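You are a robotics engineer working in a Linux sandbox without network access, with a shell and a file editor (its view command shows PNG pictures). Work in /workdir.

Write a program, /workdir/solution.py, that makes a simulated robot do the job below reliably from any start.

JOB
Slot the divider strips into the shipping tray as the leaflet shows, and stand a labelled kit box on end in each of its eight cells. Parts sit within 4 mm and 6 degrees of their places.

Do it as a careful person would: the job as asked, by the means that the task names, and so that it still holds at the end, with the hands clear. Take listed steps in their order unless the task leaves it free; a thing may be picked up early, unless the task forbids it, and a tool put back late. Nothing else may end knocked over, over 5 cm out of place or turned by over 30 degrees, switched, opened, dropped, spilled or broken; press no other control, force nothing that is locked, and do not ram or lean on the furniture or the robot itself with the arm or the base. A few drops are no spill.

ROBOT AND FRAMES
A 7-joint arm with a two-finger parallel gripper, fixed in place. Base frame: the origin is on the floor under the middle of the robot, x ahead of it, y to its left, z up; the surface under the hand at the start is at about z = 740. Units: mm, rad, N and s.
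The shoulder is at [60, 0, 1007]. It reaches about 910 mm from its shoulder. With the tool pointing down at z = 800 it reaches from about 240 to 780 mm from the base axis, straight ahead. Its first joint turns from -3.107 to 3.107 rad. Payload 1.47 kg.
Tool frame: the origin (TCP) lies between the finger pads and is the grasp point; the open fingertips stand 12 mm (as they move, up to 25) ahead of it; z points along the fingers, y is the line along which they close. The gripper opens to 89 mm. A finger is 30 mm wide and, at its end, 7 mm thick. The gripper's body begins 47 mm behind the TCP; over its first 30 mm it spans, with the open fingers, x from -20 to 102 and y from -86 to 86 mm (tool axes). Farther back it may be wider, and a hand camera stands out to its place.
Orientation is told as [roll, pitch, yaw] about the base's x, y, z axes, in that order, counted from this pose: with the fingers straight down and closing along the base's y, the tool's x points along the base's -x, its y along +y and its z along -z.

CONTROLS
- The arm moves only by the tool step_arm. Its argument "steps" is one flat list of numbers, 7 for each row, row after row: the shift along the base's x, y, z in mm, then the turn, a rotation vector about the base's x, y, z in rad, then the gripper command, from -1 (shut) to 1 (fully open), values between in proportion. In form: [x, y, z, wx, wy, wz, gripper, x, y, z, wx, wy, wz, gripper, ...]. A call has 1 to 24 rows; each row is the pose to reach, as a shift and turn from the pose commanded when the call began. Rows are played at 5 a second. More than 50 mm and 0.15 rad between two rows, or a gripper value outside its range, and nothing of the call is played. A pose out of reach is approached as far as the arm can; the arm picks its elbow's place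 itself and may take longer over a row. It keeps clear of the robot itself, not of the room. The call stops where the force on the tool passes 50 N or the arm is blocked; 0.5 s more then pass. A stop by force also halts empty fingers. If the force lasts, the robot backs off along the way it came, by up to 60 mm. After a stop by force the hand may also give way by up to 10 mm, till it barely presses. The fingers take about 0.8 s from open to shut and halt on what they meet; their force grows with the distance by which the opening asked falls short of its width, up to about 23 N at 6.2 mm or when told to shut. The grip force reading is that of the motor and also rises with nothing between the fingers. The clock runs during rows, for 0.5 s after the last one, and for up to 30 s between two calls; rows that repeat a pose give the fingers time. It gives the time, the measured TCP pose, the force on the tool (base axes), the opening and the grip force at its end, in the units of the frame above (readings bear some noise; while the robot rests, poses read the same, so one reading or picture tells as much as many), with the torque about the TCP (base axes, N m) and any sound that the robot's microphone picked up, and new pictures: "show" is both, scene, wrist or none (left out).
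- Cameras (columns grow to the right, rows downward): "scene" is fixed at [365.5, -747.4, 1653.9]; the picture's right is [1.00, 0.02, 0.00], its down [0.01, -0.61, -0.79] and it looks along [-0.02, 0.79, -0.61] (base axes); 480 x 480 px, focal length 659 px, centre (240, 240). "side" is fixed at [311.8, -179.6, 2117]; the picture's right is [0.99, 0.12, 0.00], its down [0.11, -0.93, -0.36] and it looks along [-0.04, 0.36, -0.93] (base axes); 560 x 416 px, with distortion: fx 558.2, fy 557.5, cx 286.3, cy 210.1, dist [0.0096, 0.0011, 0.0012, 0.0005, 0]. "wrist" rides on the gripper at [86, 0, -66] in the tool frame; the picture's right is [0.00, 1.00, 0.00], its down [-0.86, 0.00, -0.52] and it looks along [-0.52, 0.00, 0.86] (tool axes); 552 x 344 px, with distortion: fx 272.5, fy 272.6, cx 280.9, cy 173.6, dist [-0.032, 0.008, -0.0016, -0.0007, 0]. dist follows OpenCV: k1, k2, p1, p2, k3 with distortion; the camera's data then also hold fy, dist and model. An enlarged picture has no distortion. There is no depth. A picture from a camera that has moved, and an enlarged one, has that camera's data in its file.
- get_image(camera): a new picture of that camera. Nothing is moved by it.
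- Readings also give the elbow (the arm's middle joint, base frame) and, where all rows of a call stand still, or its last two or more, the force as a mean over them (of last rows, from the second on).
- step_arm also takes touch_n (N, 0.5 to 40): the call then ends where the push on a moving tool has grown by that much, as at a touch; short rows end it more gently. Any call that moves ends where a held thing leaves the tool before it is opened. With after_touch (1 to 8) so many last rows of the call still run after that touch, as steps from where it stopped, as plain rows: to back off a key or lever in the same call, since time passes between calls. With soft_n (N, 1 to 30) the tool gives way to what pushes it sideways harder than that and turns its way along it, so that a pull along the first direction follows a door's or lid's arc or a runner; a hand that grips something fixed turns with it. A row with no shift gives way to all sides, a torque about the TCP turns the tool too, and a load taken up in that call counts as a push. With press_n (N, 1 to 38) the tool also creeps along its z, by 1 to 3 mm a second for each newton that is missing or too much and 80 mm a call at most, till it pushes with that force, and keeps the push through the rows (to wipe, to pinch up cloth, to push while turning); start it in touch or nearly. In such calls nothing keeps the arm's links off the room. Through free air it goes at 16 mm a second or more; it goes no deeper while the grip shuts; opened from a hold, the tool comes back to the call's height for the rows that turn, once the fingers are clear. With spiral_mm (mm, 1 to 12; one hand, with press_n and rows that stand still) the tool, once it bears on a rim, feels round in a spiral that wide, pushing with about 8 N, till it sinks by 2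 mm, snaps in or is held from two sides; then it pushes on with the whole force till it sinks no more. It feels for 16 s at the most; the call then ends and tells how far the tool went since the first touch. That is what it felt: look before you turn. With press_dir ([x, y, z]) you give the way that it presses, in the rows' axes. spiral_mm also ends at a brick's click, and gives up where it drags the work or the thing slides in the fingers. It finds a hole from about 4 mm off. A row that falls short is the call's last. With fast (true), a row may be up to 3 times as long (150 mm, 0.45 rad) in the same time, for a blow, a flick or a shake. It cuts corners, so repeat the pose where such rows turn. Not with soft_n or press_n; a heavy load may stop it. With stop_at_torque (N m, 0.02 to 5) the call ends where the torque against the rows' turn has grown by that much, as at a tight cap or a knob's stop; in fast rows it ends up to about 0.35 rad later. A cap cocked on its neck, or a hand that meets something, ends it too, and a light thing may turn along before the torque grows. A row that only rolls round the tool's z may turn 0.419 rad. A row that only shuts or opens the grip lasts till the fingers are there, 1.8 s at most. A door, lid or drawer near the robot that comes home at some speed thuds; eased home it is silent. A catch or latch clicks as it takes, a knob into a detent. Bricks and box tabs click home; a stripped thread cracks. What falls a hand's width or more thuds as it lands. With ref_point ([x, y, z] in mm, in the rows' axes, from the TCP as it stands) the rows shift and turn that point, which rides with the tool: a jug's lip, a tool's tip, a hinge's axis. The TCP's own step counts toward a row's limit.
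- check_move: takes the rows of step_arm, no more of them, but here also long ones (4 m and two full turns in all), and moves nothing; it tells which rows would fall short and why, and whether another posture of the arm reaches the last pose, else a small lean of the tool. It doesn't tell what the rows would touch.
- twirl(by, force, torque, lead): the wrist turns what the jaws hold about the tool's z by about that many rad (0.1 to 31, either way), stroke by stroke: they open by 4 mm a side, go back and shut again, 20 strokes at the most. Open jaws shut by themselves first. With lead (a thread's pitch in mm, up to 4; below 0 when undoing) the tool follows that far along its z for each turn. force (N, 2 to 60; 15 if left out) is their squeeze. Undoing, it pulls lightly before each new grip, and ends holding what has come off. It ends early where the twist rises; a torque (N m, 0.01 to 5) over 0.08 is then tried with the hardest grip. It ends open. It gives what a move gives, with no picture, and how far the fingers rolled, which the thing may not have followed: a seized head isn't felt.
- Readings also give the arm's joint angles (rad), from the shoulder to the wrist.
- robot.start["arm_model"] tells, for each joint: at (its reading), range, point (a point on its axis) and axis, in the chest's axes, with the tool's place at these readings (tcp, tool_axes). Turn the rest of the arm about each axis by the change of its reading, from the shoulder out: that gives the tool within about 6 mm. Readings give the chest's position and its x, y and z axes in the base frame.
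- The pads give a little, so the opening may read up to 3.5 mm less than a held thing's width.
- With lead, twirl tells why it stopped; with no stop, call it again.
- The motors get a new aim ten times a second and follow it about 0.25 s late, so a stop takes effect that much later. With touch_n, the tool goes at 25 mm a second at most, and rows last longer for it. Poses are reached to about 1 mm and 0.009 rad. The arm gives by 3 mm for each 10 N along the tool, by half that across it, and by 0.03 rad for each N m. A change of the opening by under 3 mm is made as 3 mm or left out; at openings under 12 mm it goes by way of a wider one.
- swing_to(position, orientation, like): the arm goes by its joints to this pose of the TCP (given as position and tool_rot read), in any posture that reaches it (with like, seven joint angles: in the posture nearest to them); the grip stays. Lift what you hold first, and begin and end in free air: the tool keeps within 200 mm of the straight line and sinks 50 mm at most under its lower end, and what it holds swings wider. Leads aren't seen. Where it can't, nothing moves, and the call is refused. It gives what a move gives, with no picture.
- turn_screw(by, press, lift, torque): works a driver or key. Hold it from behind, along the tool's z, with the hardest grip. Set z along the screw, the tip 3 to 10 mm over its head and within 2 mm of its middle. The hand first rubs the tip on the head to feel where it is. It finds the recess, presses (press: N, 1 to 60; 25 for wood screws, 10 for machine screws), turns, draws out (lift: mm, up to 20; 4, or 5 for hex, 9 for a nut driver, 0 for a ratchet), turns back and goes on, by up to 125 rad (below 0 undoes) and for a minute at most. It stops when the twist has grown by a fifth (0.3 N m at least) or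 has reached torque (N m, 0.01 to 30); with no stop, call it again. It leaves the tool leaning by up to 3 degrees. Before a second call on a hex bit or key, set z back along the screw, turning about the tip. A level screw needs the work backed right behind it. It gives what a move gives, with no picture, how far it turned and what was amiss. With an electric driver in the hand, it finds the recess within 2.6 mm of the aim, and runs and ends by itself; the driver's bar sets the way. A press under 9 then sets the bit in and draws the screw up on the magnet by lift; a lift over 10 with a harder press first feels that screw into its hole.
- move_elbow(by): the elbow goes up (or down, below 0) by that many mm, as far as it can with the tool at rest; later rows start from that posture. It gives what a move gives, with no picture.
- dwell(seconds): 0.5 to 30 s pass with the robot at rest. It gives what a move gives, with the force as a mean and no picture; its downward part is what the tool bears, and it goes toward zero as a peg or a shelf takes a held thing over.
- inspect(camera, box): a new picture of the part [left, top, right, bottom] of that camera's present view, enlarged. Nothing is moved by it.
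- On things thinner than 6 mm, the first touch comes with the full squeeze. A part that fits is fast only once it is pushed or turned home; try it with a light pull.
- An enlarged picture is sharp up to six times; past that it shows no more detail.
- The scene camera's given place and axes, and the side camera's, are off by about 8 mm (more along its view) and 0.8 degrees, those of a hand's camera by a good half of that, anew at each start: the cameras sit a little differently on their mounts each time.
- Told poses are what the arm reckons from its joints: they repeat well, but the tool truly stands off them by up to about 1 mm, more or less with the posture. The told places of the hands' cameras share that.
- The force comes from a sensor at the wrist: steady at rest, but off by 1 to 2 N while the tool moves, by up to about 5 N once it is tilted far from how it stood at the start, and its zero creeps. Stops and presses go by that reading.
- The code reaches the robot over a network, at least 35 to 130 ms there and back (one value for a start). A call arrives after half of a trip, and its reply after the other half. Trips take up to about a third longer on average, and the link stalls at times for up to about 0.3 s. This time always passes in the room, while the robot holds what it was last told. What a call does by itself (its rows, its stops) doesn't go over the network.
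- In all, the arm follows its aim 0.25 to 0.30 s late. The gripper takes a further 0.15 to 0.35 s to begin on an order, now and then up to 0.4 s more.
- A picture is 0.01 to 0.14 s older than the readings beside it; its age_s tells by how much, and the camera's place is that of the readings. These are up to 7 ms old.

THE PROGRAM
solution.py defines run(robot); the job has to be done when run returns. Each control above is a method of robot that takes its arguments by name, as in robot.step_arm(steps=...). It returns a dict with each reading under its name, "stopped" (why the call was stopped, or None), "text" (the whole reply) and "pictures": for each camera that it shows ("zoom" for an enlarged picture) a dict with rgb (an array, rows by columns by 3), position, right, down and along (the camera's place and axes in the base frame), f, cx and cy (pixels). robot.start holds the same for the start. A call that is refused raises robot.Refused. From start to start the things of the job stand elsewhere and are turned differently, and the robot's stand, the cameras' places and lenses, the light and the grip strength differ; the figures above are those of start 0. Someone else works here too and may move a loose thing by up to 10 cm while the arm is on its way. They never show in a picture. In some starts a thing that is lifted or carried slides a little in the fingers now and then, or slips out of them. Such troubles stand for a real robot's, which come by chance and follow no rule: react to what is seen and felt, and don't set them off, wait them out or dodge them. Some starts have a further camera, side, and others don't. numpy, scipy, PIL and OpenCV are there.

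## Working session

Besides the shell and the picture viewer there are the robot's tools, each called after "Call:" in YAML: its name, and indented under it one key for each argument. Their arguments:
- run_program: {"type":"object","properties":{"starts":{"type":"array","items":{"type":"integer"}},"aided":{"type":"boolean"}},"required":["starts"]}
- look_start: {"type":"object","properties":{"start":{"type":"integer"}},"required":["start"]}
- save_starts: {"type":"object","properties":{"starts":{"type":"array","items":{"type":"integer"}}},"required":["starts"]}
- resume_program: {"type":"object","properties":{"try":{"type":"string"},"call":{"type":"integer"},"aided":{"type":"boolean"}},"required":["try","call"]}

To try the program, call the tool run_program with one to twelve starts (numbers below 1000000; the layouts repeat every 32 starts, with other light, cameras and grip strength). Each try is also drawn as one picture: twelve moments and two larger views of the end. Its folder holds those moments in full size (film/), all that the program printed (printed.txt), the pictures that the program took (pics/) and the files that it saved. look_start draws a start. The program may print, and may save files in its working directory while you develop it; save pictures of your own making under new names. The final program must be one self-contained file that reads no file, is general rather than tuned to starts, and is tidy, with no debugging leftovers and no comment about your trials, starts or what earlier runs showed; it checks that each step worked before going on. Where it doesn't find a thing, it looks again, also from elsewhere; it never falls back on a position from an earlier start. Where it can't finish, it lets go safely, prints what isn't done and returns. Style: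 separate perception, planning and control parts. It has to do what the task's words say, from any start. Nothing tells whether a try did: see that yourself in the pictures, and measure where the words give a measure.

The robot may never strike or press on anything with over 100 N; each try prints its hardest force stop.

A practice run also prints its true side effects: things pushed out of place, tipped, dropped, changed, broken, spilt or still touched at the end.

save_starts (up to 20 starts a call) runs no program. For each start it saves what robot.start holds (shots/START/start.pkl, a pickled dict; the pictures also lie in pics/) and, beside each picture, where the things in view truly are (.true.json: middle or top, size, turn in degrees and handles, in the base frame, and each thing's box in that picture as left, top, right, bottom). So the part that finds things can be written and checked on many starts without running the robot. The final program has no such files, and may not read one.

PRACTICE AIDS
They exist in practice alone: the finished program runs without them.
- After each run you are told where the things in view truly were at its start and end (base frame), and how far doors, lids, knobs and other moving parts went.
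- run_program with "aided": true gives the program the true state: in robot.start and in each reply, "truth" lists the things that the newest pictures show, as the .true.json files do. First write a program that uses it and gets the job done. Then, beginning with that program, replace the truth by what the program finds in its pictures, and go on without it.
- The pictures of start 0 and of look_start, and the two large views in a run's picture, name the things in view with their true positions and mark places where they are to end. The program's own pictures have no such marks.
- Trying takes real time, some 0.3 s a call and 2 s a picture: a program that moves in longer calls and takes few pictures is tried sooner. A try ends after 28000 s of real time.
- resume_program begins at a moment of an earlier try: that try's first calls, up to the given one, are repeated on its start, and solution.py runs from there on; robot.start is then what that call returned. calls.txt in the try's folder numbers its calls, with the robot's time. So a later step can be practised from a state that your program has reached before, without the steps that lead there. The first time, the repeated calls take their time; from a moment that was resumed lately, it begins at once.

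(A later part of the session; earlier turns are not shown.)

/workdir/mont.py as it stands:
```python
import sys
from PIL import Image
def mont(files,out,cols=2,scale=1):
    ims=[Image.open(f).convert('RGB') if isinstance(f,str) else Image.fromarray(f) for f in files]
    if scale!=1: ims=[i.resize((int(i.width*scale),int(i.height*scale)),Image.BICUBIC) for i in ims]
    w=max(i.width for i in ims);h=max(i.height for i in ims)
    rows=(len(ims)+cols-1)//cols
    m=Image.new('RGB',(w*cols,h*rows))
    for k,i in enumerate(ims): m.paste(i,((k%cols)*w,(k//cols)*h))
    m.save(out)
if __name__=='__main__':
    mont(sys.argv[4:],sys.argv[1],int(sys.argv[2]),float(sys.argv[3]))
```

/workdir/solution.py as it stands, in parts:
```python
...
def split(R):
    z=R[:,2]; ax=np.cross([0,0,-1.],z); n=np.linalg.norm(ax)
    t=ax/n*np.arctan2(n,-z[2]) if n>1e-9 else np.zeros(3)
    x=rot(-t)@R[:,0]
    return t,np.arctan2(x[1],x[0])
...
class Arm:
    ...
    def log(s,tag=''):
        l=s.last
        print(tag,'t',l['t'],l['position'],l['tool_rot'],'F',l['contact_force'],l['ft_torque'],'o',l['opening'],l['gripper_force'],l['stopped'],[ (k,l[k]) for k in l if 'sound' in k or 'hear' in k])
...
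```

```bash
mkdir -p /workdir/src && cd /workdir && cat > src/00_geometry.py <<'EOF'
"""Slots four divider strips into a shipping tray and stands a kit box in each of its eight cells.

The file has five parts: geometry and part models, perception, planning, control, and the job
that ties them together. Lengths are in mm, angles in rad, poses are 4 x 4 matrices.
"""
import itertools

import cv2
import numpy as np
from scipy import ndimage
from scipy.optimize import least_squares
from scipy.spatial.transform import Rotation

# ======================================================================================
# Geometry
# ======================================================================================

X, Y, Z = np.eye(3)
DEG = np.pi / 180


def wrap(angle):
    return (angle + np.pi) % (2 * np.pi) - np.pi


def unit(v):
    return v / np.maximum(np.linalg.norm(v, axis=-1, keepdims=True), 1e-9)


def turn(rotvec):
    return Rotation.from_rotvec(rotvec).as_matrix()


def rotvec_of(matrix):
    return Rotation.from_matrix(matrix[:3, :3]).as_rotvec()


def pose(place=(0, 0, 0), axes=np.eye(3)):
    result = np.eye(4)
    result[:3, :3], result[:3, 3] = axes, place
    return result


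def level_pose(x, y, z, yaw):
    return pose((x, y, z), turn(Z * yaw))


def inverse(frame):
    return pose(-frame[:3, :3].T @ frame[:3, 3], frame[:3, :3].T)


def apply(frame, points):
    return np.asarray(points, float) @ frame[:3, :3].T + frame[:3, 3]


def shifted(frame, shift):
    return pose(frame[:3, 3] + shift, frame[:3, :3])


def turned_about(frame, point, rotvec):
    rotation = turn(rotvec)
    return pose(point - rotation @ point, rotation) @ frame


def nudged(frame, step):
    """The pose after a small shift (step[:3]) and turn (step[3:]) along its own axes."""
    return frame @ pose(step[:3], turn(step[3:]))


def yaw_of(frame):
    return np.arctan2(frame[1, 0], frame[0, 0])


def tilt_of(frame):
    return np.arccos(np.clip(frame[2, 2], -1, 1))


def apart(a, b):
    """Distance and angle between two poses."""
    return np.linalg.norm(a[:3, 3] - b[:3, 3]), np.linalg.norm(rotvec_of(inverse(a) @ b))


class Block:
    """A cuboid, given by the pose of its middle and its half sizes."""

    def __init__(self, frame, half):
        self.frame, self.half = frame, np.asarray(half, float)

    @classmethod
    def between(cls, low, high):
        low, high = np.asarray(low, float), np.asarray(high, float)
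        return cls(pose((low + high) / 2), np.abs(high - low) / 2)

    def at(self, frame):
        return Block(frame @ self.frame, self.half)

    def grown(self, margin):
        return Block(self.frame, self.half + margin)

    def corners(self):
        return apply(self.frame, np.array(list(itertools.product((-1, 1), repeat=3))) * self.half)

    def skin(self, spacing):
        """Points spread over the faces."""
        ticks = [np.linspace(-h, h, int(np.ceil(2 * h / spacing)) + 1) for h in self.half]
        points = np.array(list(itertools.product(*ticks)))
        return apply(self.frame, points[np.isclose(np.abs(points), self.half).any(axis=1)])

    def distance(self, points):
        """How far points lie outside (above 0) or inside (below 0)."""
        excess = np.abs(apply(inverse(self.frame), points)) - self.half
        return np.linalg.norm(np.maximum(excess, 0), axis=-1) + np.minimum(excess.max(axis=-1), 0)

    def hides(self, points, eye):
        """Which of the points it hides from the eye."""
        back = inverse(self.frame)
        start = apply(back, points)
        ray = apply(back, eye) - start
        ray[np.abs(ray) < 1e-9] = 1e-9
        a, b = (-self.half - start) / ray, (self.half - start) / ray
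        enter, leave = np.minimum(a, b).max(axis=-1), np.maximum(a, b).min(axis=-1)
        return (enter < leave) & (leave > 0) & (enter < 1)


EOF
cat > src/10_models.py <<'EOF'
# ======================================================================================
# Part models. A part's origin is the middle of its foot, x runs along it and z points up.
# ======================================================================================

class Model:
    """What a part looks like: points on its edges and bright lines, and the blocks that hide them.

    `channel` weighs red, green and blue so that the part stands out bright.
    """

    def __init__(self, name, size, channel, spacing):
        self.name, self.size = name, np.asarray(size, float)
        self.channel, self.spacing = tuple(channel), spacing
        self.hull = Block(pose(Z * self.size[2] / 2), self.size / 2)
        self.opaque = []
        self.points, self.tangents, self.across = (np.zeros((0, 3)) for _ in range(3))
        self.widths, self.signed = np.zeros(0), np.zeros(0, bool)

    def _add(self, corners, across, width, signed):
        corners = np.asarray(corners, float)
        lengths = np.linalg.norm(np.diff(corners, axis=0), axis=1)
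        marks = np.concatenate([[0], np.cumsum(lengths)])
        count = max(2, int(round(marks[-1] / self.spacing)))
        where = (np.arange(count) + 0.5) / count * marks[-1]
        piece = np.searchsorted(marks, where) - 1
        tangents = unit(np.diff(corners, axis=0))[piece]
        points = corners[piece] + tangents * (where - marks[piece])[:, None]
        self.points = np.vstack([self.points, points])
        self.tangents = np.vstack([self.tangents, tangents])
        self.across = np.vstack([self.across, np.tile(across, (count, 1))])
        self.widths = np.append(self.widths, np.full(count, float(width)))
        self.signed = np.append(self.signed, np.full(count, signed))

    def add_edge(self, start, end, inward, signed=True):
        """A straight edge; if `signed`, the picture is brighter on its inward side."""
        self._add([start, end], inward, 0, signed)

    def add_line(self, corners, width, spread=(0, 0, 0)):
        """A bright bead of this width, drawn out sideways by the vector `spread`."""
        self._add(corners, spread, width, True)


TRAY_SIZE = (230.0, 216.0, 70.0)
WALL = 10.0           # tray wall with its grooved liner
PITCH = 50.0          # from one cross strip to the next
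GREY = (0.3, 0.4, 0.3)


def tray_model():
    model = Model("tray", TRAY_SIZE, (1.3, -0.5, -0.3), 4.0)
    height = Z * TRAY_SIZE[2]
    for out, along, grooves in ((X, Y, (-PITCH, 0, PITCH)), (Y, X, (0,))):
        half_out, half_along = model.hull.half @ out, model.hull.half @ along
        for side in (out, -out):
            outer, inner = side * half_out, side * (half_out - WALL)
            reach = along * half_along
            model.add_edge(outer + height - reach, outer + height + reach, -side)
            stops = [WALL - half_along - 4, *grooves, half_along - WALL + 4]
            for a, b in zip(stops, stops[1:]):
                model.add_edge(inner + height + along * (a + 7), inner + height + along * (b - 7), side)
            model.opaque.append(Block.between(inner - reach, outer + reach + height))
    return model


TRAY = tray_model()


EOF
cat > src/20_fit.py <<'EOF'
# ======================================================================================
# Perception: pictures, and fitting a model to them
# ======================================================================================

class View:
    """An undistorted picture with its camera. `mount` corrects the camera's told pose."""

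    def __init__(self, picture, mount, screens=()):
        self.rgb = np.asarray(picture["rgb"], np.float32)
        axes = np.column_stack([picture[key] for key in ("right", "down", "along")])
        self.told = pose(picture["position"], Rotation.from_matrix(axes).as_matrix())
        self.focal, self.centre = picture["f"], np.array([picture["cx"], picture["cy"]]) - 0.5
        self.mount, self.screens = mount, list(screens)
        self._channels = {}

    @property
    def camera(self):
        return self.told @ self.mount

    def project(self, points):
        """Pixels and depths of points."""
        local = apply(inverse(self.camera), points)
        depth = np.maximum(local[..., 2], 1.0)
        return self.centre + self.focal * local[..., :2] / depth[..., None], depth

    def sees(self, points, blocks=(), border=3):
        """Which points lie in the picture and are hidden neither by the hand nor by the blocks."""
        pixels, depth = self.project(points)
        limit = np.array(self.rgb.shape[1::-1]) - 1 - border
        seen = (depth > 20) & (pixels > border).all(axis=-1) & (pixels < limit).all(axis=-1)
        for block in (*self.screens, *blocks):
            seen[seen] = ~block.hides(points[seen], self.camera[:3, 3])
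        return seen

    def channel(self, weights):
        """A mix of the colours, scaled so that it doesn't depend on the exposure."""
        if weights not in self._channels:
            level = np.percentile(self.rgb[::4, ::4].mean(axis=2), 80) + 5
            self._channels[weights] = self.rgb @ np.float32(weights) / np.float32(level)
        return self._channels[weights]


def sample(image, pixels):
    """The image's values at an array of pixels with two leading axes."""
    pixels = pixels.astype(np.float32)
    return cv2.remap(image, pixels[..., 0], pixels[..., 1], cv2.INTER_LINEAR,
                     borderMode=cv2.BORDER_REPLICATE)


class Scan:
    """How much a picture looks like a model's edges along short lines across each of them."""

    STEP = 0.5        # pixels between samples
    CONTRAST = 0.03   # change of brightness per pixel that counts as half an edge

    def __init__(self, view, model, frame, reach, blocks=()):
        self.view = view
        points = apply(frame, model.points)
        own = [block.grown(-0.3).at(frame) for block in model.opaque]
        self.index = np.flatnonzero(view.sees(points, [*own, *blocks]))
        if not len(self.index):
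            return
        points, axes = points[self.index], frame[:3, :3]
        self.pixels, depth = view.project(points)
        self.scale = view.focal / depth

        def motion(shift):
            return (view.project(points + 0.01 * shift)[0] - self.pixels) / 0.01

        run = motion(model.tangents[self.index] @ axes.T)
        normal = unit(run[:, ::-1] * [1, -1])
        across = np.sum(motion(model.across[self.index] @ axes.T) * normal, axis=1)
        self.normal = normal * np.where(across < 0, -1, 1)[:, None]
        moves = [*axes.T, *(np.cross(axis, points - frame[:3, 3]) for axis in axes.T)]
        self.slope = np.column_stack([np.sum(motion(m / 50) * 50 * self.normal, axis=1) for m in moves])
        widths = model.widths[self.index]
        half_width = np.where(widths > 0, np.hypot(widths * self.scale + np.abs(across), 2.0) / 2, 0)
        self.middle = int(np.clip(reach * np.median(self.scale), 4, 120) / self.STEP)
        self.response = self._respond(view.channel(model.channel), run * min(model.spacing, 4) / 3,
                                      half_width, model.signed[self.index])

    def _respond(self, image, run, half_width, signed):
        pad = int(half_width.max() / self.STEP) + 8
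        offsets = np.arange(-self.middle - pad, self.middle + pad + 1) * self.STEP
        line = self.pixels[:, None] + offsets[:, None] * self.normal[:, None]
        profile = np.mean([sample(image, line + k * run[:, None]) for k in (-1, -0.5, 0, 0.5, 1)], axis=0)
        rise = ndimage.gaussian_filter1d(profile, 0.8 / self.STEP, axis=1, order=1) / self.STEP
        rise[~signed] = np.abs(rise[~signed])
        columns, rows = np.meshgrid(np.arange(pad, len(offsets) - pad), np.arange(len(rise)))
        shift = half_width[:, None] / self.STEP
        up = np.maximum(sample(rise, np.dstack([columns - shift, rows])), 0)
        down = np.maximum(-sample(rise, np.dstack([columns + shift, rows])), 0)
        strength = np.where(shift > 0, np.sqrt(up * down), up)
        return strength / (strength + self.CONTRAST)

    def scores(self, steps, slack):
        """The summed response for each of many small moves of the model."""
        size = 2 * int(slack * np.median(self.scale) / self.STEP) + 1
        spread = ndimage.maximum_filter1d(self.response ** 2, size, axis=1)
        spread = np.pad(ndimage.uniform_filter1d(spread, size, axis=1), ((0, 0), (1, 1)))
        columns = np.rint(np.float32(self.slope / self.STEP) @ np.float32(steps.T)).astype(np.int32)
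        columns = np.clip(columns + self.middle + 1, 0, spread.shape[1] - 1)
        return np.take_along_axis(spread, columns, axis=1).sum(axis=0)

    def peaks(self, window):
        """For each point, the offset (pixels) and strength of the best edge near it."""
        r = self.response
        offsets = (np.arange(r.shape[1]) - self.middle) * self.STEP
        is_peak = np.pad((r[:, 1:-1] > r[:, :-2]) & (r[:, 1:-1] >= r[:, 2:]), ((0, 0), (1, 1)))
        best = np.argmax(r ** 2 * is_peak * np.exp(-0.5 * (offsets / window[:, None]) ** 2), axis=1)
        best, rows = np.clip(best, 1, r.shape[1] - 2), np.arange(len(r))
        before, top, after = r[rows, best - 1], r[rows, best], r[rows, best + 1]
        fine = np.clip(0.5 * (before - after) / np.minimum(before - 2 * top + after, -1e-6), -1, 1)
        return offsets[best] + fine * self.STEP, top * is_peak[rows, best]


class Fit:
    """A model's pose, with the share and number of its visible points that the pictures confirm."""

    def __init__(self, frame, support=0.0, count=0, doubt=np.full(6, np.inf), matches=()):
        self.frame, self.support, self.count = frame, support, count
        self.doubt, self.matches = doubt, matches


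def scans_of(views, model, frame, reach, blocks):
    scans = [Scan(view, model, frame, reach, blocks) for view in views]
    return [scan for scan in scans if len(scan.index)]


def search_pose(views, model, frame, spans, grain, blocks=()):
    """Tries a grid of poses, `grain` mm apart and within `spans` of the given one; gives the best."""
    lever = np.linalg.norm(np.cross(np.eye(3)[:, None], model.points), axis=2).max(axis=1)
    travel = np.asarray(spans) * np.concatenate([np.ones(3), lever])
    scans = scans_of(views, model, frame, np.linalg.norm(travel) + grain, blocks)
    if not scans:
        return frame
    ticks = [np.linspace(-s, s, 2 * int(np.ceil(t / grain)) + 1) for s, t in zip(spans, travel)]
    steps = np.stack(np.meshgrid(*ticks), axis=-1).reshape(-1, 6)
    total = sum(scan.scores(steps, grain / 2) for scan in scans)
    remoteness = np.linalg.norm(steps / np.maximum(spans, 1e-9), axis=1)
    return nudged(frame, steps[np.argmax(total * (1 - 0.01 * remoteness))])


def refine_pose(views, model, frame, spans, blocks=(), windows=(1.5, 1.0, 0.6, 0.4, 0.4)):
    """Draws the model onto the nearest edges; it moves only in the ways whose span isn't 0."""
    spans = np.asarray(spans, float)
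    free, moved = spans > 0, np.zeros(6)
    for window in windows:
        scans = scans_of(views, model, frame, 3 * window, blocks)
        if not scans:
            return Fit(frame)
        gates = [np.hypot(window * scan.scale, 0.8) for scan in scans]
        found = [scan.peaks(gate) for scan, gate in zip(scans, gates)]
        offset, strength = (np.concatenate(column) for column in zip(*found))
        gate, slope = np.concatenate(gates), np.vstack([scan.slope for scan in scans])[:, free]
        weight = strength ** 2 / (1 + (offset / gate) ** 2) ** 2 / gate ** 2
        stiffness = slope.T @ (slope * weight[:, None]) + np.diag(spans[free] ** -2)
        step = np.zeros(6)
        step[free] = np.linalg.solve(stiffness, slope.T @ (weight * offset) - moved[free] / spans[free] ** 2)
        frame, moved = nudged(frame, step), moved + step
    doubt = np.zeros(6)
    doubt[free] = np.sqrt(np.diag(np.linalg.inv(stiffness)))
    matches = []
    for scan, limit, (shift, power) in zip(scans, gates, found):
        good = (np.abs(shift) < limit) & (power > 0.3)
        pixels = scan.pixels + scan.normal * shift[:, None]
        matches.append((scan.view, scan.index[good], pixels[good], scan.normal[good]))
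    count = sum(len(match[1]) for match in matches)
    return Fit(frame, count / len(offset), count, doubt, matches)


def fit_pose(views, model, frame, spans, blocks=(), grain=1.5):
    return refine_pose(views, model, search_pose(views, model, frame, spans, grain, blocks), spans, blocks)


def on_table(shift, angle):
    """Spans of a pose that can only slide and turn on the table."""
    return np.array([shift, shift, 0, 0, 0, angle])


def calibrate_mount(views, tray, blocks=()):
    """Finds how the hand's camera sits on its mount from several views of the tray.

    Gives the mount, the tray's pose and the mean error left, in pixels.
    """
    matches = []
    for view in views:
        rough = search_pose([view], TRAY, tray, (14, 14, 10, 0, 0, 2 * DEG), 2.0, blocks)
        fit = refine_pose([view], TRAY, rough, (9, 9, 9, DEG, DEG, 2 * DEG), blocks)
        if fit.support > 0.5 and fit.count > 100:
            matches += fit.matches
    start = views[0].mount

    def unpack(values):
        return nudged(start, values[:6]), nudged(tray, [*values[6:9], 0, 0, values[9]])

    def errors(values):
        mount, frame = unpack(values)
        wobbles = values[10:].reshape(-1, 6)
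        parts = [mount[:3, 3] / 5, rotvec_of(mount) / (0.6 * DEG), values[8:9] / 5,
                 (wobbles / [0.4, 0.4, 0.4, 0.001, 0.001, 0.001]).ravel()]
        for (view, index, pixels, normal), wobble in zip(matches, wobbles):
            view.mount = nudged(mount, wobble)
            seen = view.project(apply(frame, TRAY.points[index]))[0]
            parts.append(np.sum((seen - pixels) * normal, axis=1))
        return np.concatenate(parts)

    result = least_squares(errors, np.zeros(10 + 6 * len(matches)), x_scale="jac")
    mount, frame = unpack(result.x)
    for view in views:
        view.mount = mount
    return mount, frame, len(matches), result


EOF
cat > dev/util.py <<'EOF'
import json,glob,sys,os,pickle
sys.path.insert(0,'/workdir')
exec(''.join(open(f).read() for f in sorted(glob.glob('/workdir/src/*.py'))))
from PIL import Image
from mont import mont
np.set_printoptions(precision=2,suppress=True,linewidth=160)
def loadpic(path):
    d=json.load(open(path[:-4]+'.json')); d['rgb']=np.array(Image.open(path).convert('RGB')); return d
def draw(view,items,s=2,blocks=()):
    im=cv2.resize(view.rgb.astype(np.uint8),None,fx=s,fy=s,interpolation=cv2.INTER_CUBIC)
    for model,fit in items:
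        fr=fit.frame if hasattr(fit,'frame') else fit
        P=apply(fr,model.points); ok=view.sees(P,[b.grown(-.3).at(fr) for b in model.opaque]+list(blocks))
        good=set()
        for m in getattr(fit,'matches',()):
            if m[0] is view: good=set(m[1])
        for i,p in zip(np.flatnonzero(ok),view.project(P[ok])[0]):
            cv2.circle(im,tuple(int(round(x)) for x in ((p+.5)*s-.5)*16),20,(0,255,0) if i in good else (255,0,0),-1,cv2.LINE_AA,4)
    return im
def v6(T): return np.r_[T[:3,3],rotvec_of(T)/DEG]
EOF
cat > dev/t1.py <<'EOF'
from util import *
import time
P='/workdir/runs/003_start1/pics/'
V=[View(loadpic(P+f'{i:03d}_zoom.png'),np.eye(4)) for i in (4,11,19,26,30,35)]
T=level_pose(438,432,740,-43*DEG)
for it in range(2):
    t=time.time();m,T,n,r=calibrate_mount(V,T);print(time.time()-t,n,v6(m),v6(T),np.std(r.fun[50:]));
print(r.x[10:].reshape(-1,6)*[1,1,1,1000,1000,1000])
pickle.dump((m,T),open('/tmp/m1.pkl','wb'))
F=[]
for v in V+[View(loadpic(P+f'{i:03d}_zoom.png'),m) for i in (5,12,20,27,31,36)]:
    f=fit_pose([v],TRAY,T,on_table(8,3*DEG));g=refine_pose([v],TRAY,T,(9,9,9,.1,.1,.1));print(v6(inverse(T)@f.frame),round(f.support,2),f.count,v6(inverse(T)@g.frame));F.append(f)
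mont([draw(v,[(TRAY,f)],1.5) for v,f in zip(V[:2],F)],'/workdir/viz/a.png',2)
# orthos of box top
B=level_pose(190,453,740,-32*DEG)
ims=[]
def ortho(v,F,o,a,b,w,h,k=5):
    xs=(np.arange(w*k)+.5)/k-w/2; ys=(np.arange(h*k)+.5)/k-h/2
    G=apply(F,np.array(o)+xs[None,:,None]*a-ys[:,None,None]*b)
    im=sample(v.rgb,v.project(G)[0]).astype(np.uint8).copy()
    for x in range(-w//2//10*10,w//2+1,10):
        for y in range(-h//2//10*10,h//2+1,10): cv2.circle(im,(int((x+w/2)*k),int((y+h/2)*k)),2 if x==0 or y==0 else 1,(255,0,0),-1)
    return im
for i,z in ((85,148),(99,148),(85,135),(99,135),(80,135),(95,135)):
    ims.append(ortho(View(loadpic(P+f'{i:03d}_zoom.png'),m),B,(0,0,z),X,Y,120,60))
mont(ims,'/workdir/viz/b.png',2)
mont([ortho(View(loadpic(P+f'{i:03d}_zoom.png'),m),B,(0,-21,80),X,Z,120,170,4) for i in (108,104,76)],'/workdir/viz/c.png',3)
EOF
cd dev && python3 t1.py
```

```text
1.194155216217041 6 [-1.59 -2.56  5.97 -0.35 -0.4  -0.28] [437.38 432.57 740.28   0.     0.   -42.84] 0.13857748143367773
1.1233270168304443 6 [-1.59 -2.55  5.95 -0.35 -0.4  -0.28] [437.38 432.57 740.29   0.     0.   -42.84] 0.1386698482948774
[[-0.    0.22 -0.02  0.13  0.08 -0.12]
 [-0.02 -0.31  0.31  0.78 -0.97  2.06]
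 [-0.06  0.18 -0.22 -0.5   0.4  -0.85]
 [-0.05 -0.22  0.34  0.16 -0.05 -0.43]
 [ 0.16  0.1  -0.25 -0.43  0.49 -0.15]
 [-0.04  0.03 -0.11 -0.2  -0.02 -0.56]]
[ 0.16  0.03  0.    0.    0.   -0.01] 0.99 393 [ 0.05  0.01 -0.19 -0.01  0.08 -0.02]
[ 0.27 -0.37  0.    0.    0.    0.2 ] 1.0 396 [ 0.25 -0.43  0.47 -0.09 -0.02  0.2 ]
[-0.23 -0.01  0.    0.    0.   -0.08] 0.99 391 [-0.2  -0.03 -0.36 -0.02  0.03 -0.08]
[ 0.11  0.2   0.    0.    0.   -0.04] 1.0 373 [ 0.04  0.18  0.41 -0.06  0.11 -0.04]
[-0.4  -0.05  0.    0.    0.   -0.  ] 0.99 392 [-0.5   0.01 -0.33  0.1   0.19 -0.01]
[-0.02 -0.08  0.    0.    0.   -0.06] 0.99 369 [-0.   -0.13 -0.13 -0.08 -0.03 -0.05]
[ 0.21 -0.27  0.    0.    0.   -0.03] 0.99 335 [ 0.09 -0.28 -0.3   0.02  0.05 -0.04]
[ 0.5  -0.01  0.    0.    0.    0.1 ] 0.99 332 [ 0.45  0.23  0.64 -0.03  0.    0.09]
[-0.2   0.09  0.    0.    0.   -0.09] 0.99 336 [-0.22  0.09 -0.01  0.01  0.05 -0.09]
[ 0.11 -0.07  0.    0.    0.   -0.06] 1.0 326 [ 0.02 -0.14  0.08 -0.07  0.17 -0.06]
[-0.4  -0.04  0.    0.    0.   -0.04] 0.99 362 [-0.49  0.01 -0.16  0.09  0.15 -0.04]
[-0.16 -0.1   0.    0.    0.   -0.04] 1.0 342 [-0.16 -0.12 -0.13 -0.04 -0.   -0.04]
```

View /workdir/viz/b.png

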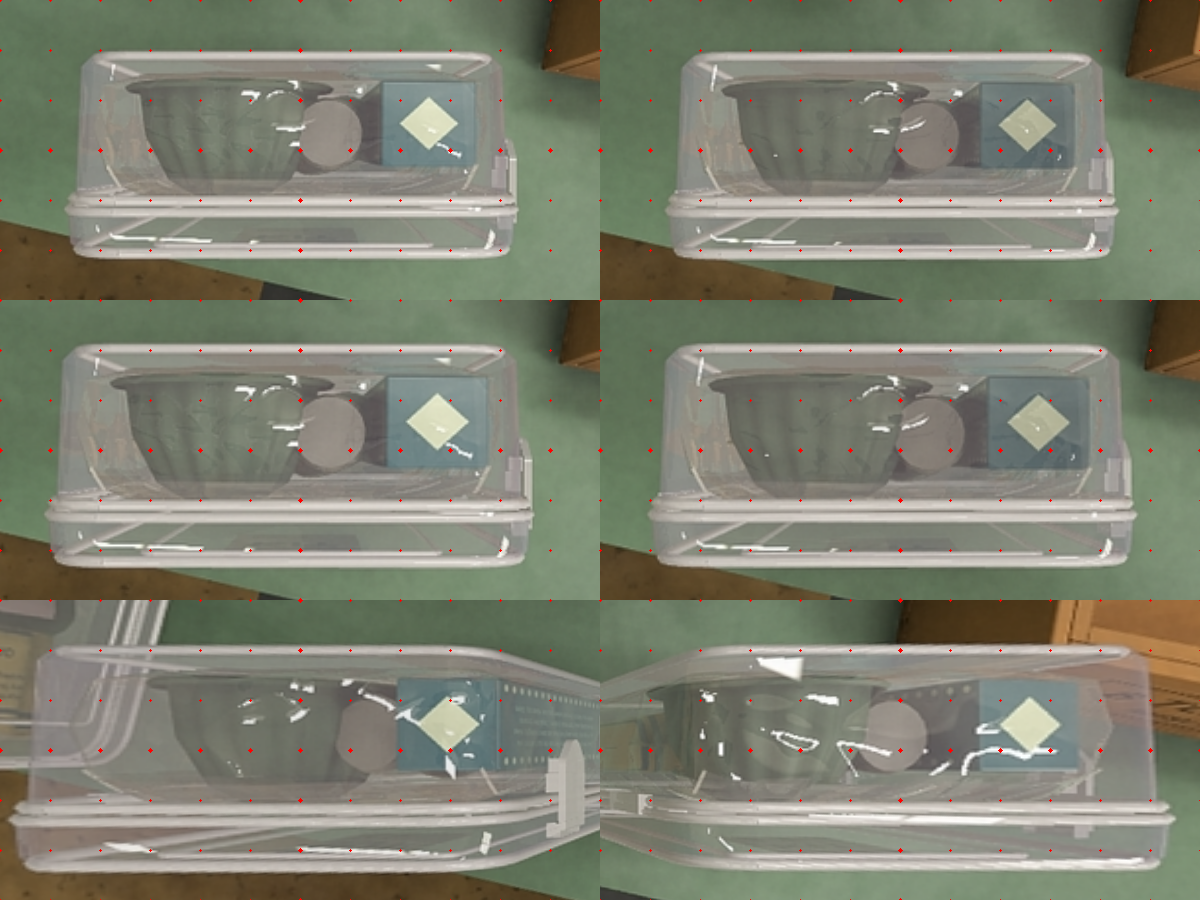

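View /workdir/viz/c.png

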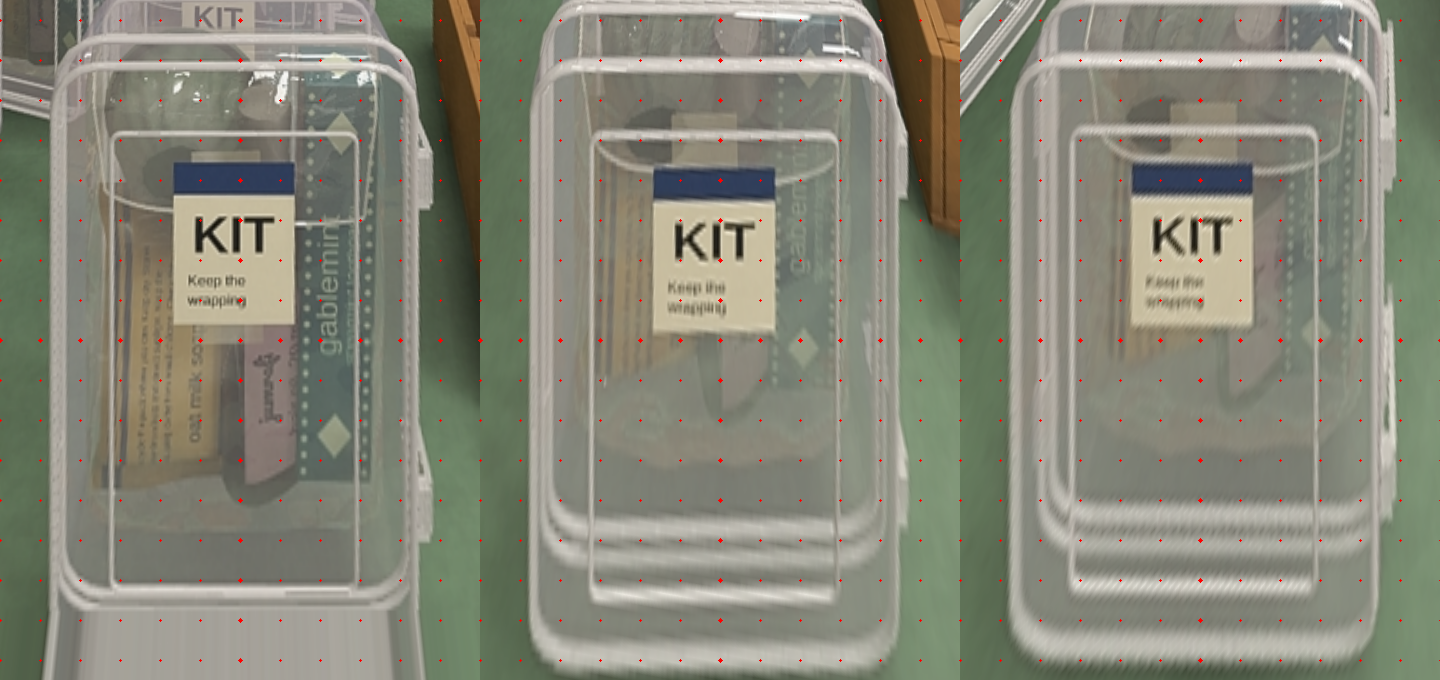

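```bash
cd /workdir && cat > src/15_hand.py <<'EOF'
# ======================================================================================
# Model of the arm and the hand
# ======================================================================================

SHOULDER = np.array([60.0, 0.0, 1007.0])
FULL_OPENING = 89.0


def fingertips(opening):
    """How far the fingertips stand ahead of the TCP; the fingers swing on 55 mm links."""
    return np.sqrt(55 ** 2 - (opening / 2 - 9) ** 2) - 30


def finger_blocks(opening):
    """The fingers in the tool frame: their thin ends, their shanks and their knuckles."""
    tip, inside = fingertips(opening), opening / 2
    return [Block.between((-half_width, side * inside, tip - start), (half_width, side * (inside + thick), tip - end))
            for side in (-1, 1)
            for half_width, thick, start, end in ((15, 7, 0, 7), (16, 12, 7, 40), (20, 32, 40, 75))]


def pointing_down(heading):
    """Tool axes with the fingers straight down and the camera's side toward `heading`."""
    return turn(Z * heading) @ np.diag([1.0, -1.0, -1.0])


def lean_and_heading(tool):
    """Splits a tool's orientation into a lean (rotation vector) and the heading before that lean."""
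    axis = np.cross(-Z, tool[:3, 2])
    lean = unit(axis) * np.arctan2(np.linalg.norm(axis), -tool[2, 2])
    return lean, yaw_of(turn(-lean) @ tool[:3, :3])


def bearing(point):
    return np.arctan2(point[1] - SHOULDER[1], point[0] - SHOULDER[0])


def radius(point):
    return np.hypot(point[0] - SHOULDER[0], point[1] - SHOULDER[1])


def polar(angle, distance, height):
    return np.array([SHOULDER[0] + distance * np.cos(angle), SHOULDER[1] + distance * np.sin(angle), height])


def twist(tool):
    """How far the last joint is wound from the middle of its range."""
    return wrap(lean_and_heading(tool)[1] - bearing(tool[:3, 3] - 247 * tool[:3, 2]))


def spare_reach(tool):
    """How much further the arm could stretch at this tool pose."""
    last_joint = tool[:3, 3] - 247 * tool[:3, 2] - SHOULDER
    along = last_joint @ tool[:3, 2]
    return 644 - np.hypot(along, np.linalg.norm(last_joint - along * tool[:3, 2]) - 76)


EOF
cat > src/40_control.py <<'EOF'
# ======================================================================================
# Control
# ======================================================================================

class Trouble(Exception):
    """A step didn't go as planned."""


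class Dropped(Trouble):
    """The held part has left the fingers."""


class Arm:
    """Moves the tool through poses, works the gripper and takes the hand camera's pictures."""

    ROW_TIME, ROWS, ROW_TURN = 0.2, 24, 0.14

    def __init__(self, robot):
        self.robot = robot
        self.reading = robot.start
        self.asked_opening = robot.start["opening"]
        self.mount = np.eye(4)
        self.lens = View(robot.start["pictures"]["wrist"], self.mount)
        self.camera_on_tool = inverse(self.tool) @ self.lens.told

    @property
    def tool(self):
        spin = Rotation.from_euler("xyz", self.reading["tool_rot"]).as_matrix()
        return pose(self.reading["position"], spin @ pointing_down(np.pi))

    @property
    def opening(self):
        return self.reading["opening"]

    @property
    def force(self):
        return np.array(self.reading["contact_force"])

    def _rows(self, goals, speed):
        """Poses one row apart, with the heading wound the way that the last joint allows."""
        place = self.tool[:3, 3]
        lean, heading = lean_and_heading(self.tool)
        last_joint = self.reading["joint angles"][-1]
        wound = -last_joint + wrap(twist(self.tool) + last_joint)
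        rows = []
        for goal in goals:
            goal_lean, goal_heading = lean_and_heading(goal)
            swing = twist(goal) - wound
            swing += wrap(goal_heading - heading - swing)
            shift, tip = goal[:3, 3] - place, goal_lean - lean
            count = max(np.linalg.norm(shift) / (speed * self.ROW_TIME),
                        (abs(swing) + np.linalg.norm(tip)) / self.ROW_TURN, 1)
            for share in np.linspace(0, 1, int(np.ceil(count)) + 1)[1:]:
                rows.append(pose(place + share * shift,
                                 turn(lean + share * tip) @ pointing_down(heading + share * swing)))
            place, lean, heading, wound = goal[:3, 3], goal_lean, goal_heading, twist(goal)
        return rows

    def _play(self, rows, **options):
        """Plays rows; tells whether they ended early at a touch."""
        start, steps = self.tool, []
        for row in rows:
            steps += [*(row[:3, 3] - start[:3, 3]), *rotvec_of(row[:3, :3] @ start[:3, :3].T),
                      np.clip(2 * self.asked_opening / FULL_OPENING - 1, -1, 1)]
        self.reading = self.robot.step_arm(steps=[float(value) for value in steps], **options)
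        stopped = self.reading["stopped"] or ""
        if "left the tool" in stopped:
            raise Dropped("the part slipped out of the fingers")
        touched = "touch_n" in options and "as was asked" in stopped
        if stopped and not touched:
            raise Trouble(f"the arm {stopped}")
        if not touched and np.any(np.array(apart(self.tool, rows[-1])) > (4.5, 0.04)):
            raise Trouble("the arm fell short of its goal")
        return touched

    def move(self, *goals, speed=220.0, touch=None, opening=None):
        """Goes through tool poses; with `touch` (N) it ends at a touch and tells whether it did."""
        if opening is not None:
            self.asked_opening = opening
        options = {"touch_n": touch} if touch else {}
        rows = self._rows(goals, speed)
        while rows:
            rows = self._rows(rows[:1], 240.0) + rows[1:]
            batch, rows = rows[:self.ROWS - 4], rows[self.ROWS - 4:]
            if self._play(batch, **options):
                return True
        return False

    def shift(self, by, **how):
        return self.move(shifted(self.tool, by), **how)

    def settle(self, goal):
        """Goes to a pose and takes out what the arm misses it by."""
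        for _ in range(4):
            self.move(goal, speed=80.0)
            distance, angle = apart(self.tool, goal)
            if distance < 0.4 and angle < 0.003:
                break

    def grip(self, opening):
        self.asked_opening = opening
        self._play([self.tool])

    def look(self, at=None, margin=12.0):
        """A picture from the hand; with `at`, enlarged to those points and a margin (mm) round them."""
        size = np.array(self.lens.rgb.shape[1::-1], float)
        low, high = np.zeros(2), size
        if at is not None:
            self.lens.told, self.lens.mount = self.tool @ self.camera_on_tool, self.mount
            pixels, depth = self.lens.project(at)
            border = (margin * self.lens.focal / depth)[:, None]
            low, high = np.clip((pixels - border).min(axis=0), 0, size), np.clip((pixels + border).max(axis=0), 0, size)
            extent = size * max(*((high - low) / size), 1 / 6)
            low = np.clip((low + high - extent) / 2, 0, size - extent)
            high = low + extent
        reply = self.robot.inspect(camera="wrist", box=[int(round(value)) for value in (*low, *high)])
        fingers = [block.grown(1.5).at(self.tool) for block in finger_blocks(self.opening)]
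        return View(reply["pictures"]["zoom"], self.mount, fingers)


EOF
cat > dev/harness.py <<'EOF'


import pickle as _pk, traceback as _tb, time as _tm
_run = run
class _Rec:
    def __init__(s, r):
        s._r = r; s.start = r.start; s.Refused = r.Refused
        s.log = [('start', {}, s._strip(r.start))]
    def _strip(s, rep):
        d = dict(rep); d['pictures'] = {k: {a: b for a, b in v.items() if a != 'rgb'} for k, v in rep.get('pictures', {}).items()}
        return d
    def __getattr__(s, name):
        def call(**kw):
            rep = getattr(s._r, name)(**kw)
            s.log.append((name, kw, s._strip(rep)))
            if 'position' in rep and name != 'inspect':
                print('  #%d t%.0f' % (len(s.log) - 1, rep['t']), rep['position'], rep['tool_rot'], rep['contact_force'], rep['opening'], (rep['stopped'] or '')[11:60], *[l for l in rep['text'].split('\n') if l.startswith(('heard', 'out of'))])
            return rep
        return call
def run(robot):
    rec = _Rec(robot)
    np.set_printoptions(precision=2, suppress=True, linewidth=200)
    try:
        _run(rec)
    except Exception:
        print('CRASH', _tb.format_exc())
    _pk.dump(rec.log, open('log.pkl', 'wb'))
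    print('cpu', _tm.process_time())
    print(' ' * 3000)
EOF
cat > dev/collect2.py <<'EOF'
def run(robot):
    arm=Arm(robot)
    T={}
    def note(tr):
        for t in tr: T[(t['name'],tuple(np.round(np.array(t['centre'])/20)))]=t
    note(robot.start['truth'])
    def lean_in(tool,ref):
        A=bearing(ref); ax=np.array([np.sin(A),-np.cos(A),0])
        for t in np.arange(0,40,0.5)*DEG:
            q=turned_about(tool,ref,ax*t)
            if spare_reach(q)>0: break
        return q
    def aim(P,tw,dist,pitch,ahead=0):
        for _ in range(3):
            R=pointing_down(bearing(P)+tw)@turn(Y*pitch)
            c=pose((0,0,0),R)@arm.camera_on_tool
            return lean_in(pose(P-c[:3,2]*dist-c[:3,3]+c[:3,1]*ahead,R),P)
    arm.move(shifted(arm.tool,Z*(1090-arm.tool[2,3])))
    angs=np.arange(-10,111,20)
    if bearing(arm.tool[:3,3])>50*DEG: angs=angs[::-1]
    for a in angs:
        arm.move(aim(polar(a*DEG,540,850),90*DEG,300,0.3,20)); arm.look()
    tr=[t for t in T.values() if 'tray' in t['name']][0]
    P=np.array([*tr['centre'][:2],810])
    for tw,d,pi in ((140,290,0.0),(90,300,0.5),(0,280,0.0),(-90,290,-0.2)):
        arm.move(aim(P,tw*DEG,d,pi,30)); arm.look()
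    ws=[t for t in T.values() if 'divider' in t['name']]
    for t in (ws[0],ws[-1]):
        F=level_pose(*t['centre'][:2],745,t['yaw']*DEG)
        g=apply(F,(35,0,88))
        arm.move(lean_in(pose(g+Z*160,pointing_down(yaw_of(F))),g)); arm.move(lean_in(pose(g+Z*110,pointing_down(yaw_of(F))),g),opening=60)
        arm.look(apply(F,[(-108,0,88),(108,0,88)]))
    arm.move(lean_in(pose(g+Z*200,pointing_down(yaw_of(F))),g))
    bs=[t for t in T.values() if 'kit' in t['name']]
    for k,t in enumerate(bs):
        F=level_pose(*t['centre'][:2],740,t['yaw']*DEG); g=apply(F,(0,0,150))
        h=min((yaw_of(F),yaw_of(F)+np.pi),key=lambda h:abs(wrap(h-bearing(g)-(-1 if k<4 else 1)*50*DEG)))
        if k==0: arm.move(lean_in(pose(g+Z*140,pointing_down(h)),g))
        arm.move(lean_in(pose(g+Z*75,pointing_down(h)),g),opening=70)
        arm.look(apply(F,[(-49,0,150),(49,0,150),(49,0,0)]))
EOF
cat > build.sh <<'EOF'
#!/bin/bash
# build.sh [extra files...]
cd /workdir; cat src/*.py "$@" > solution.py; python3 -m py_compile solution.py && wc -l solution.py
EOF
chmod +x build.sh; ./build.sh dev/collect2.py dev/harness.py
```

```text
651 solution.py
```

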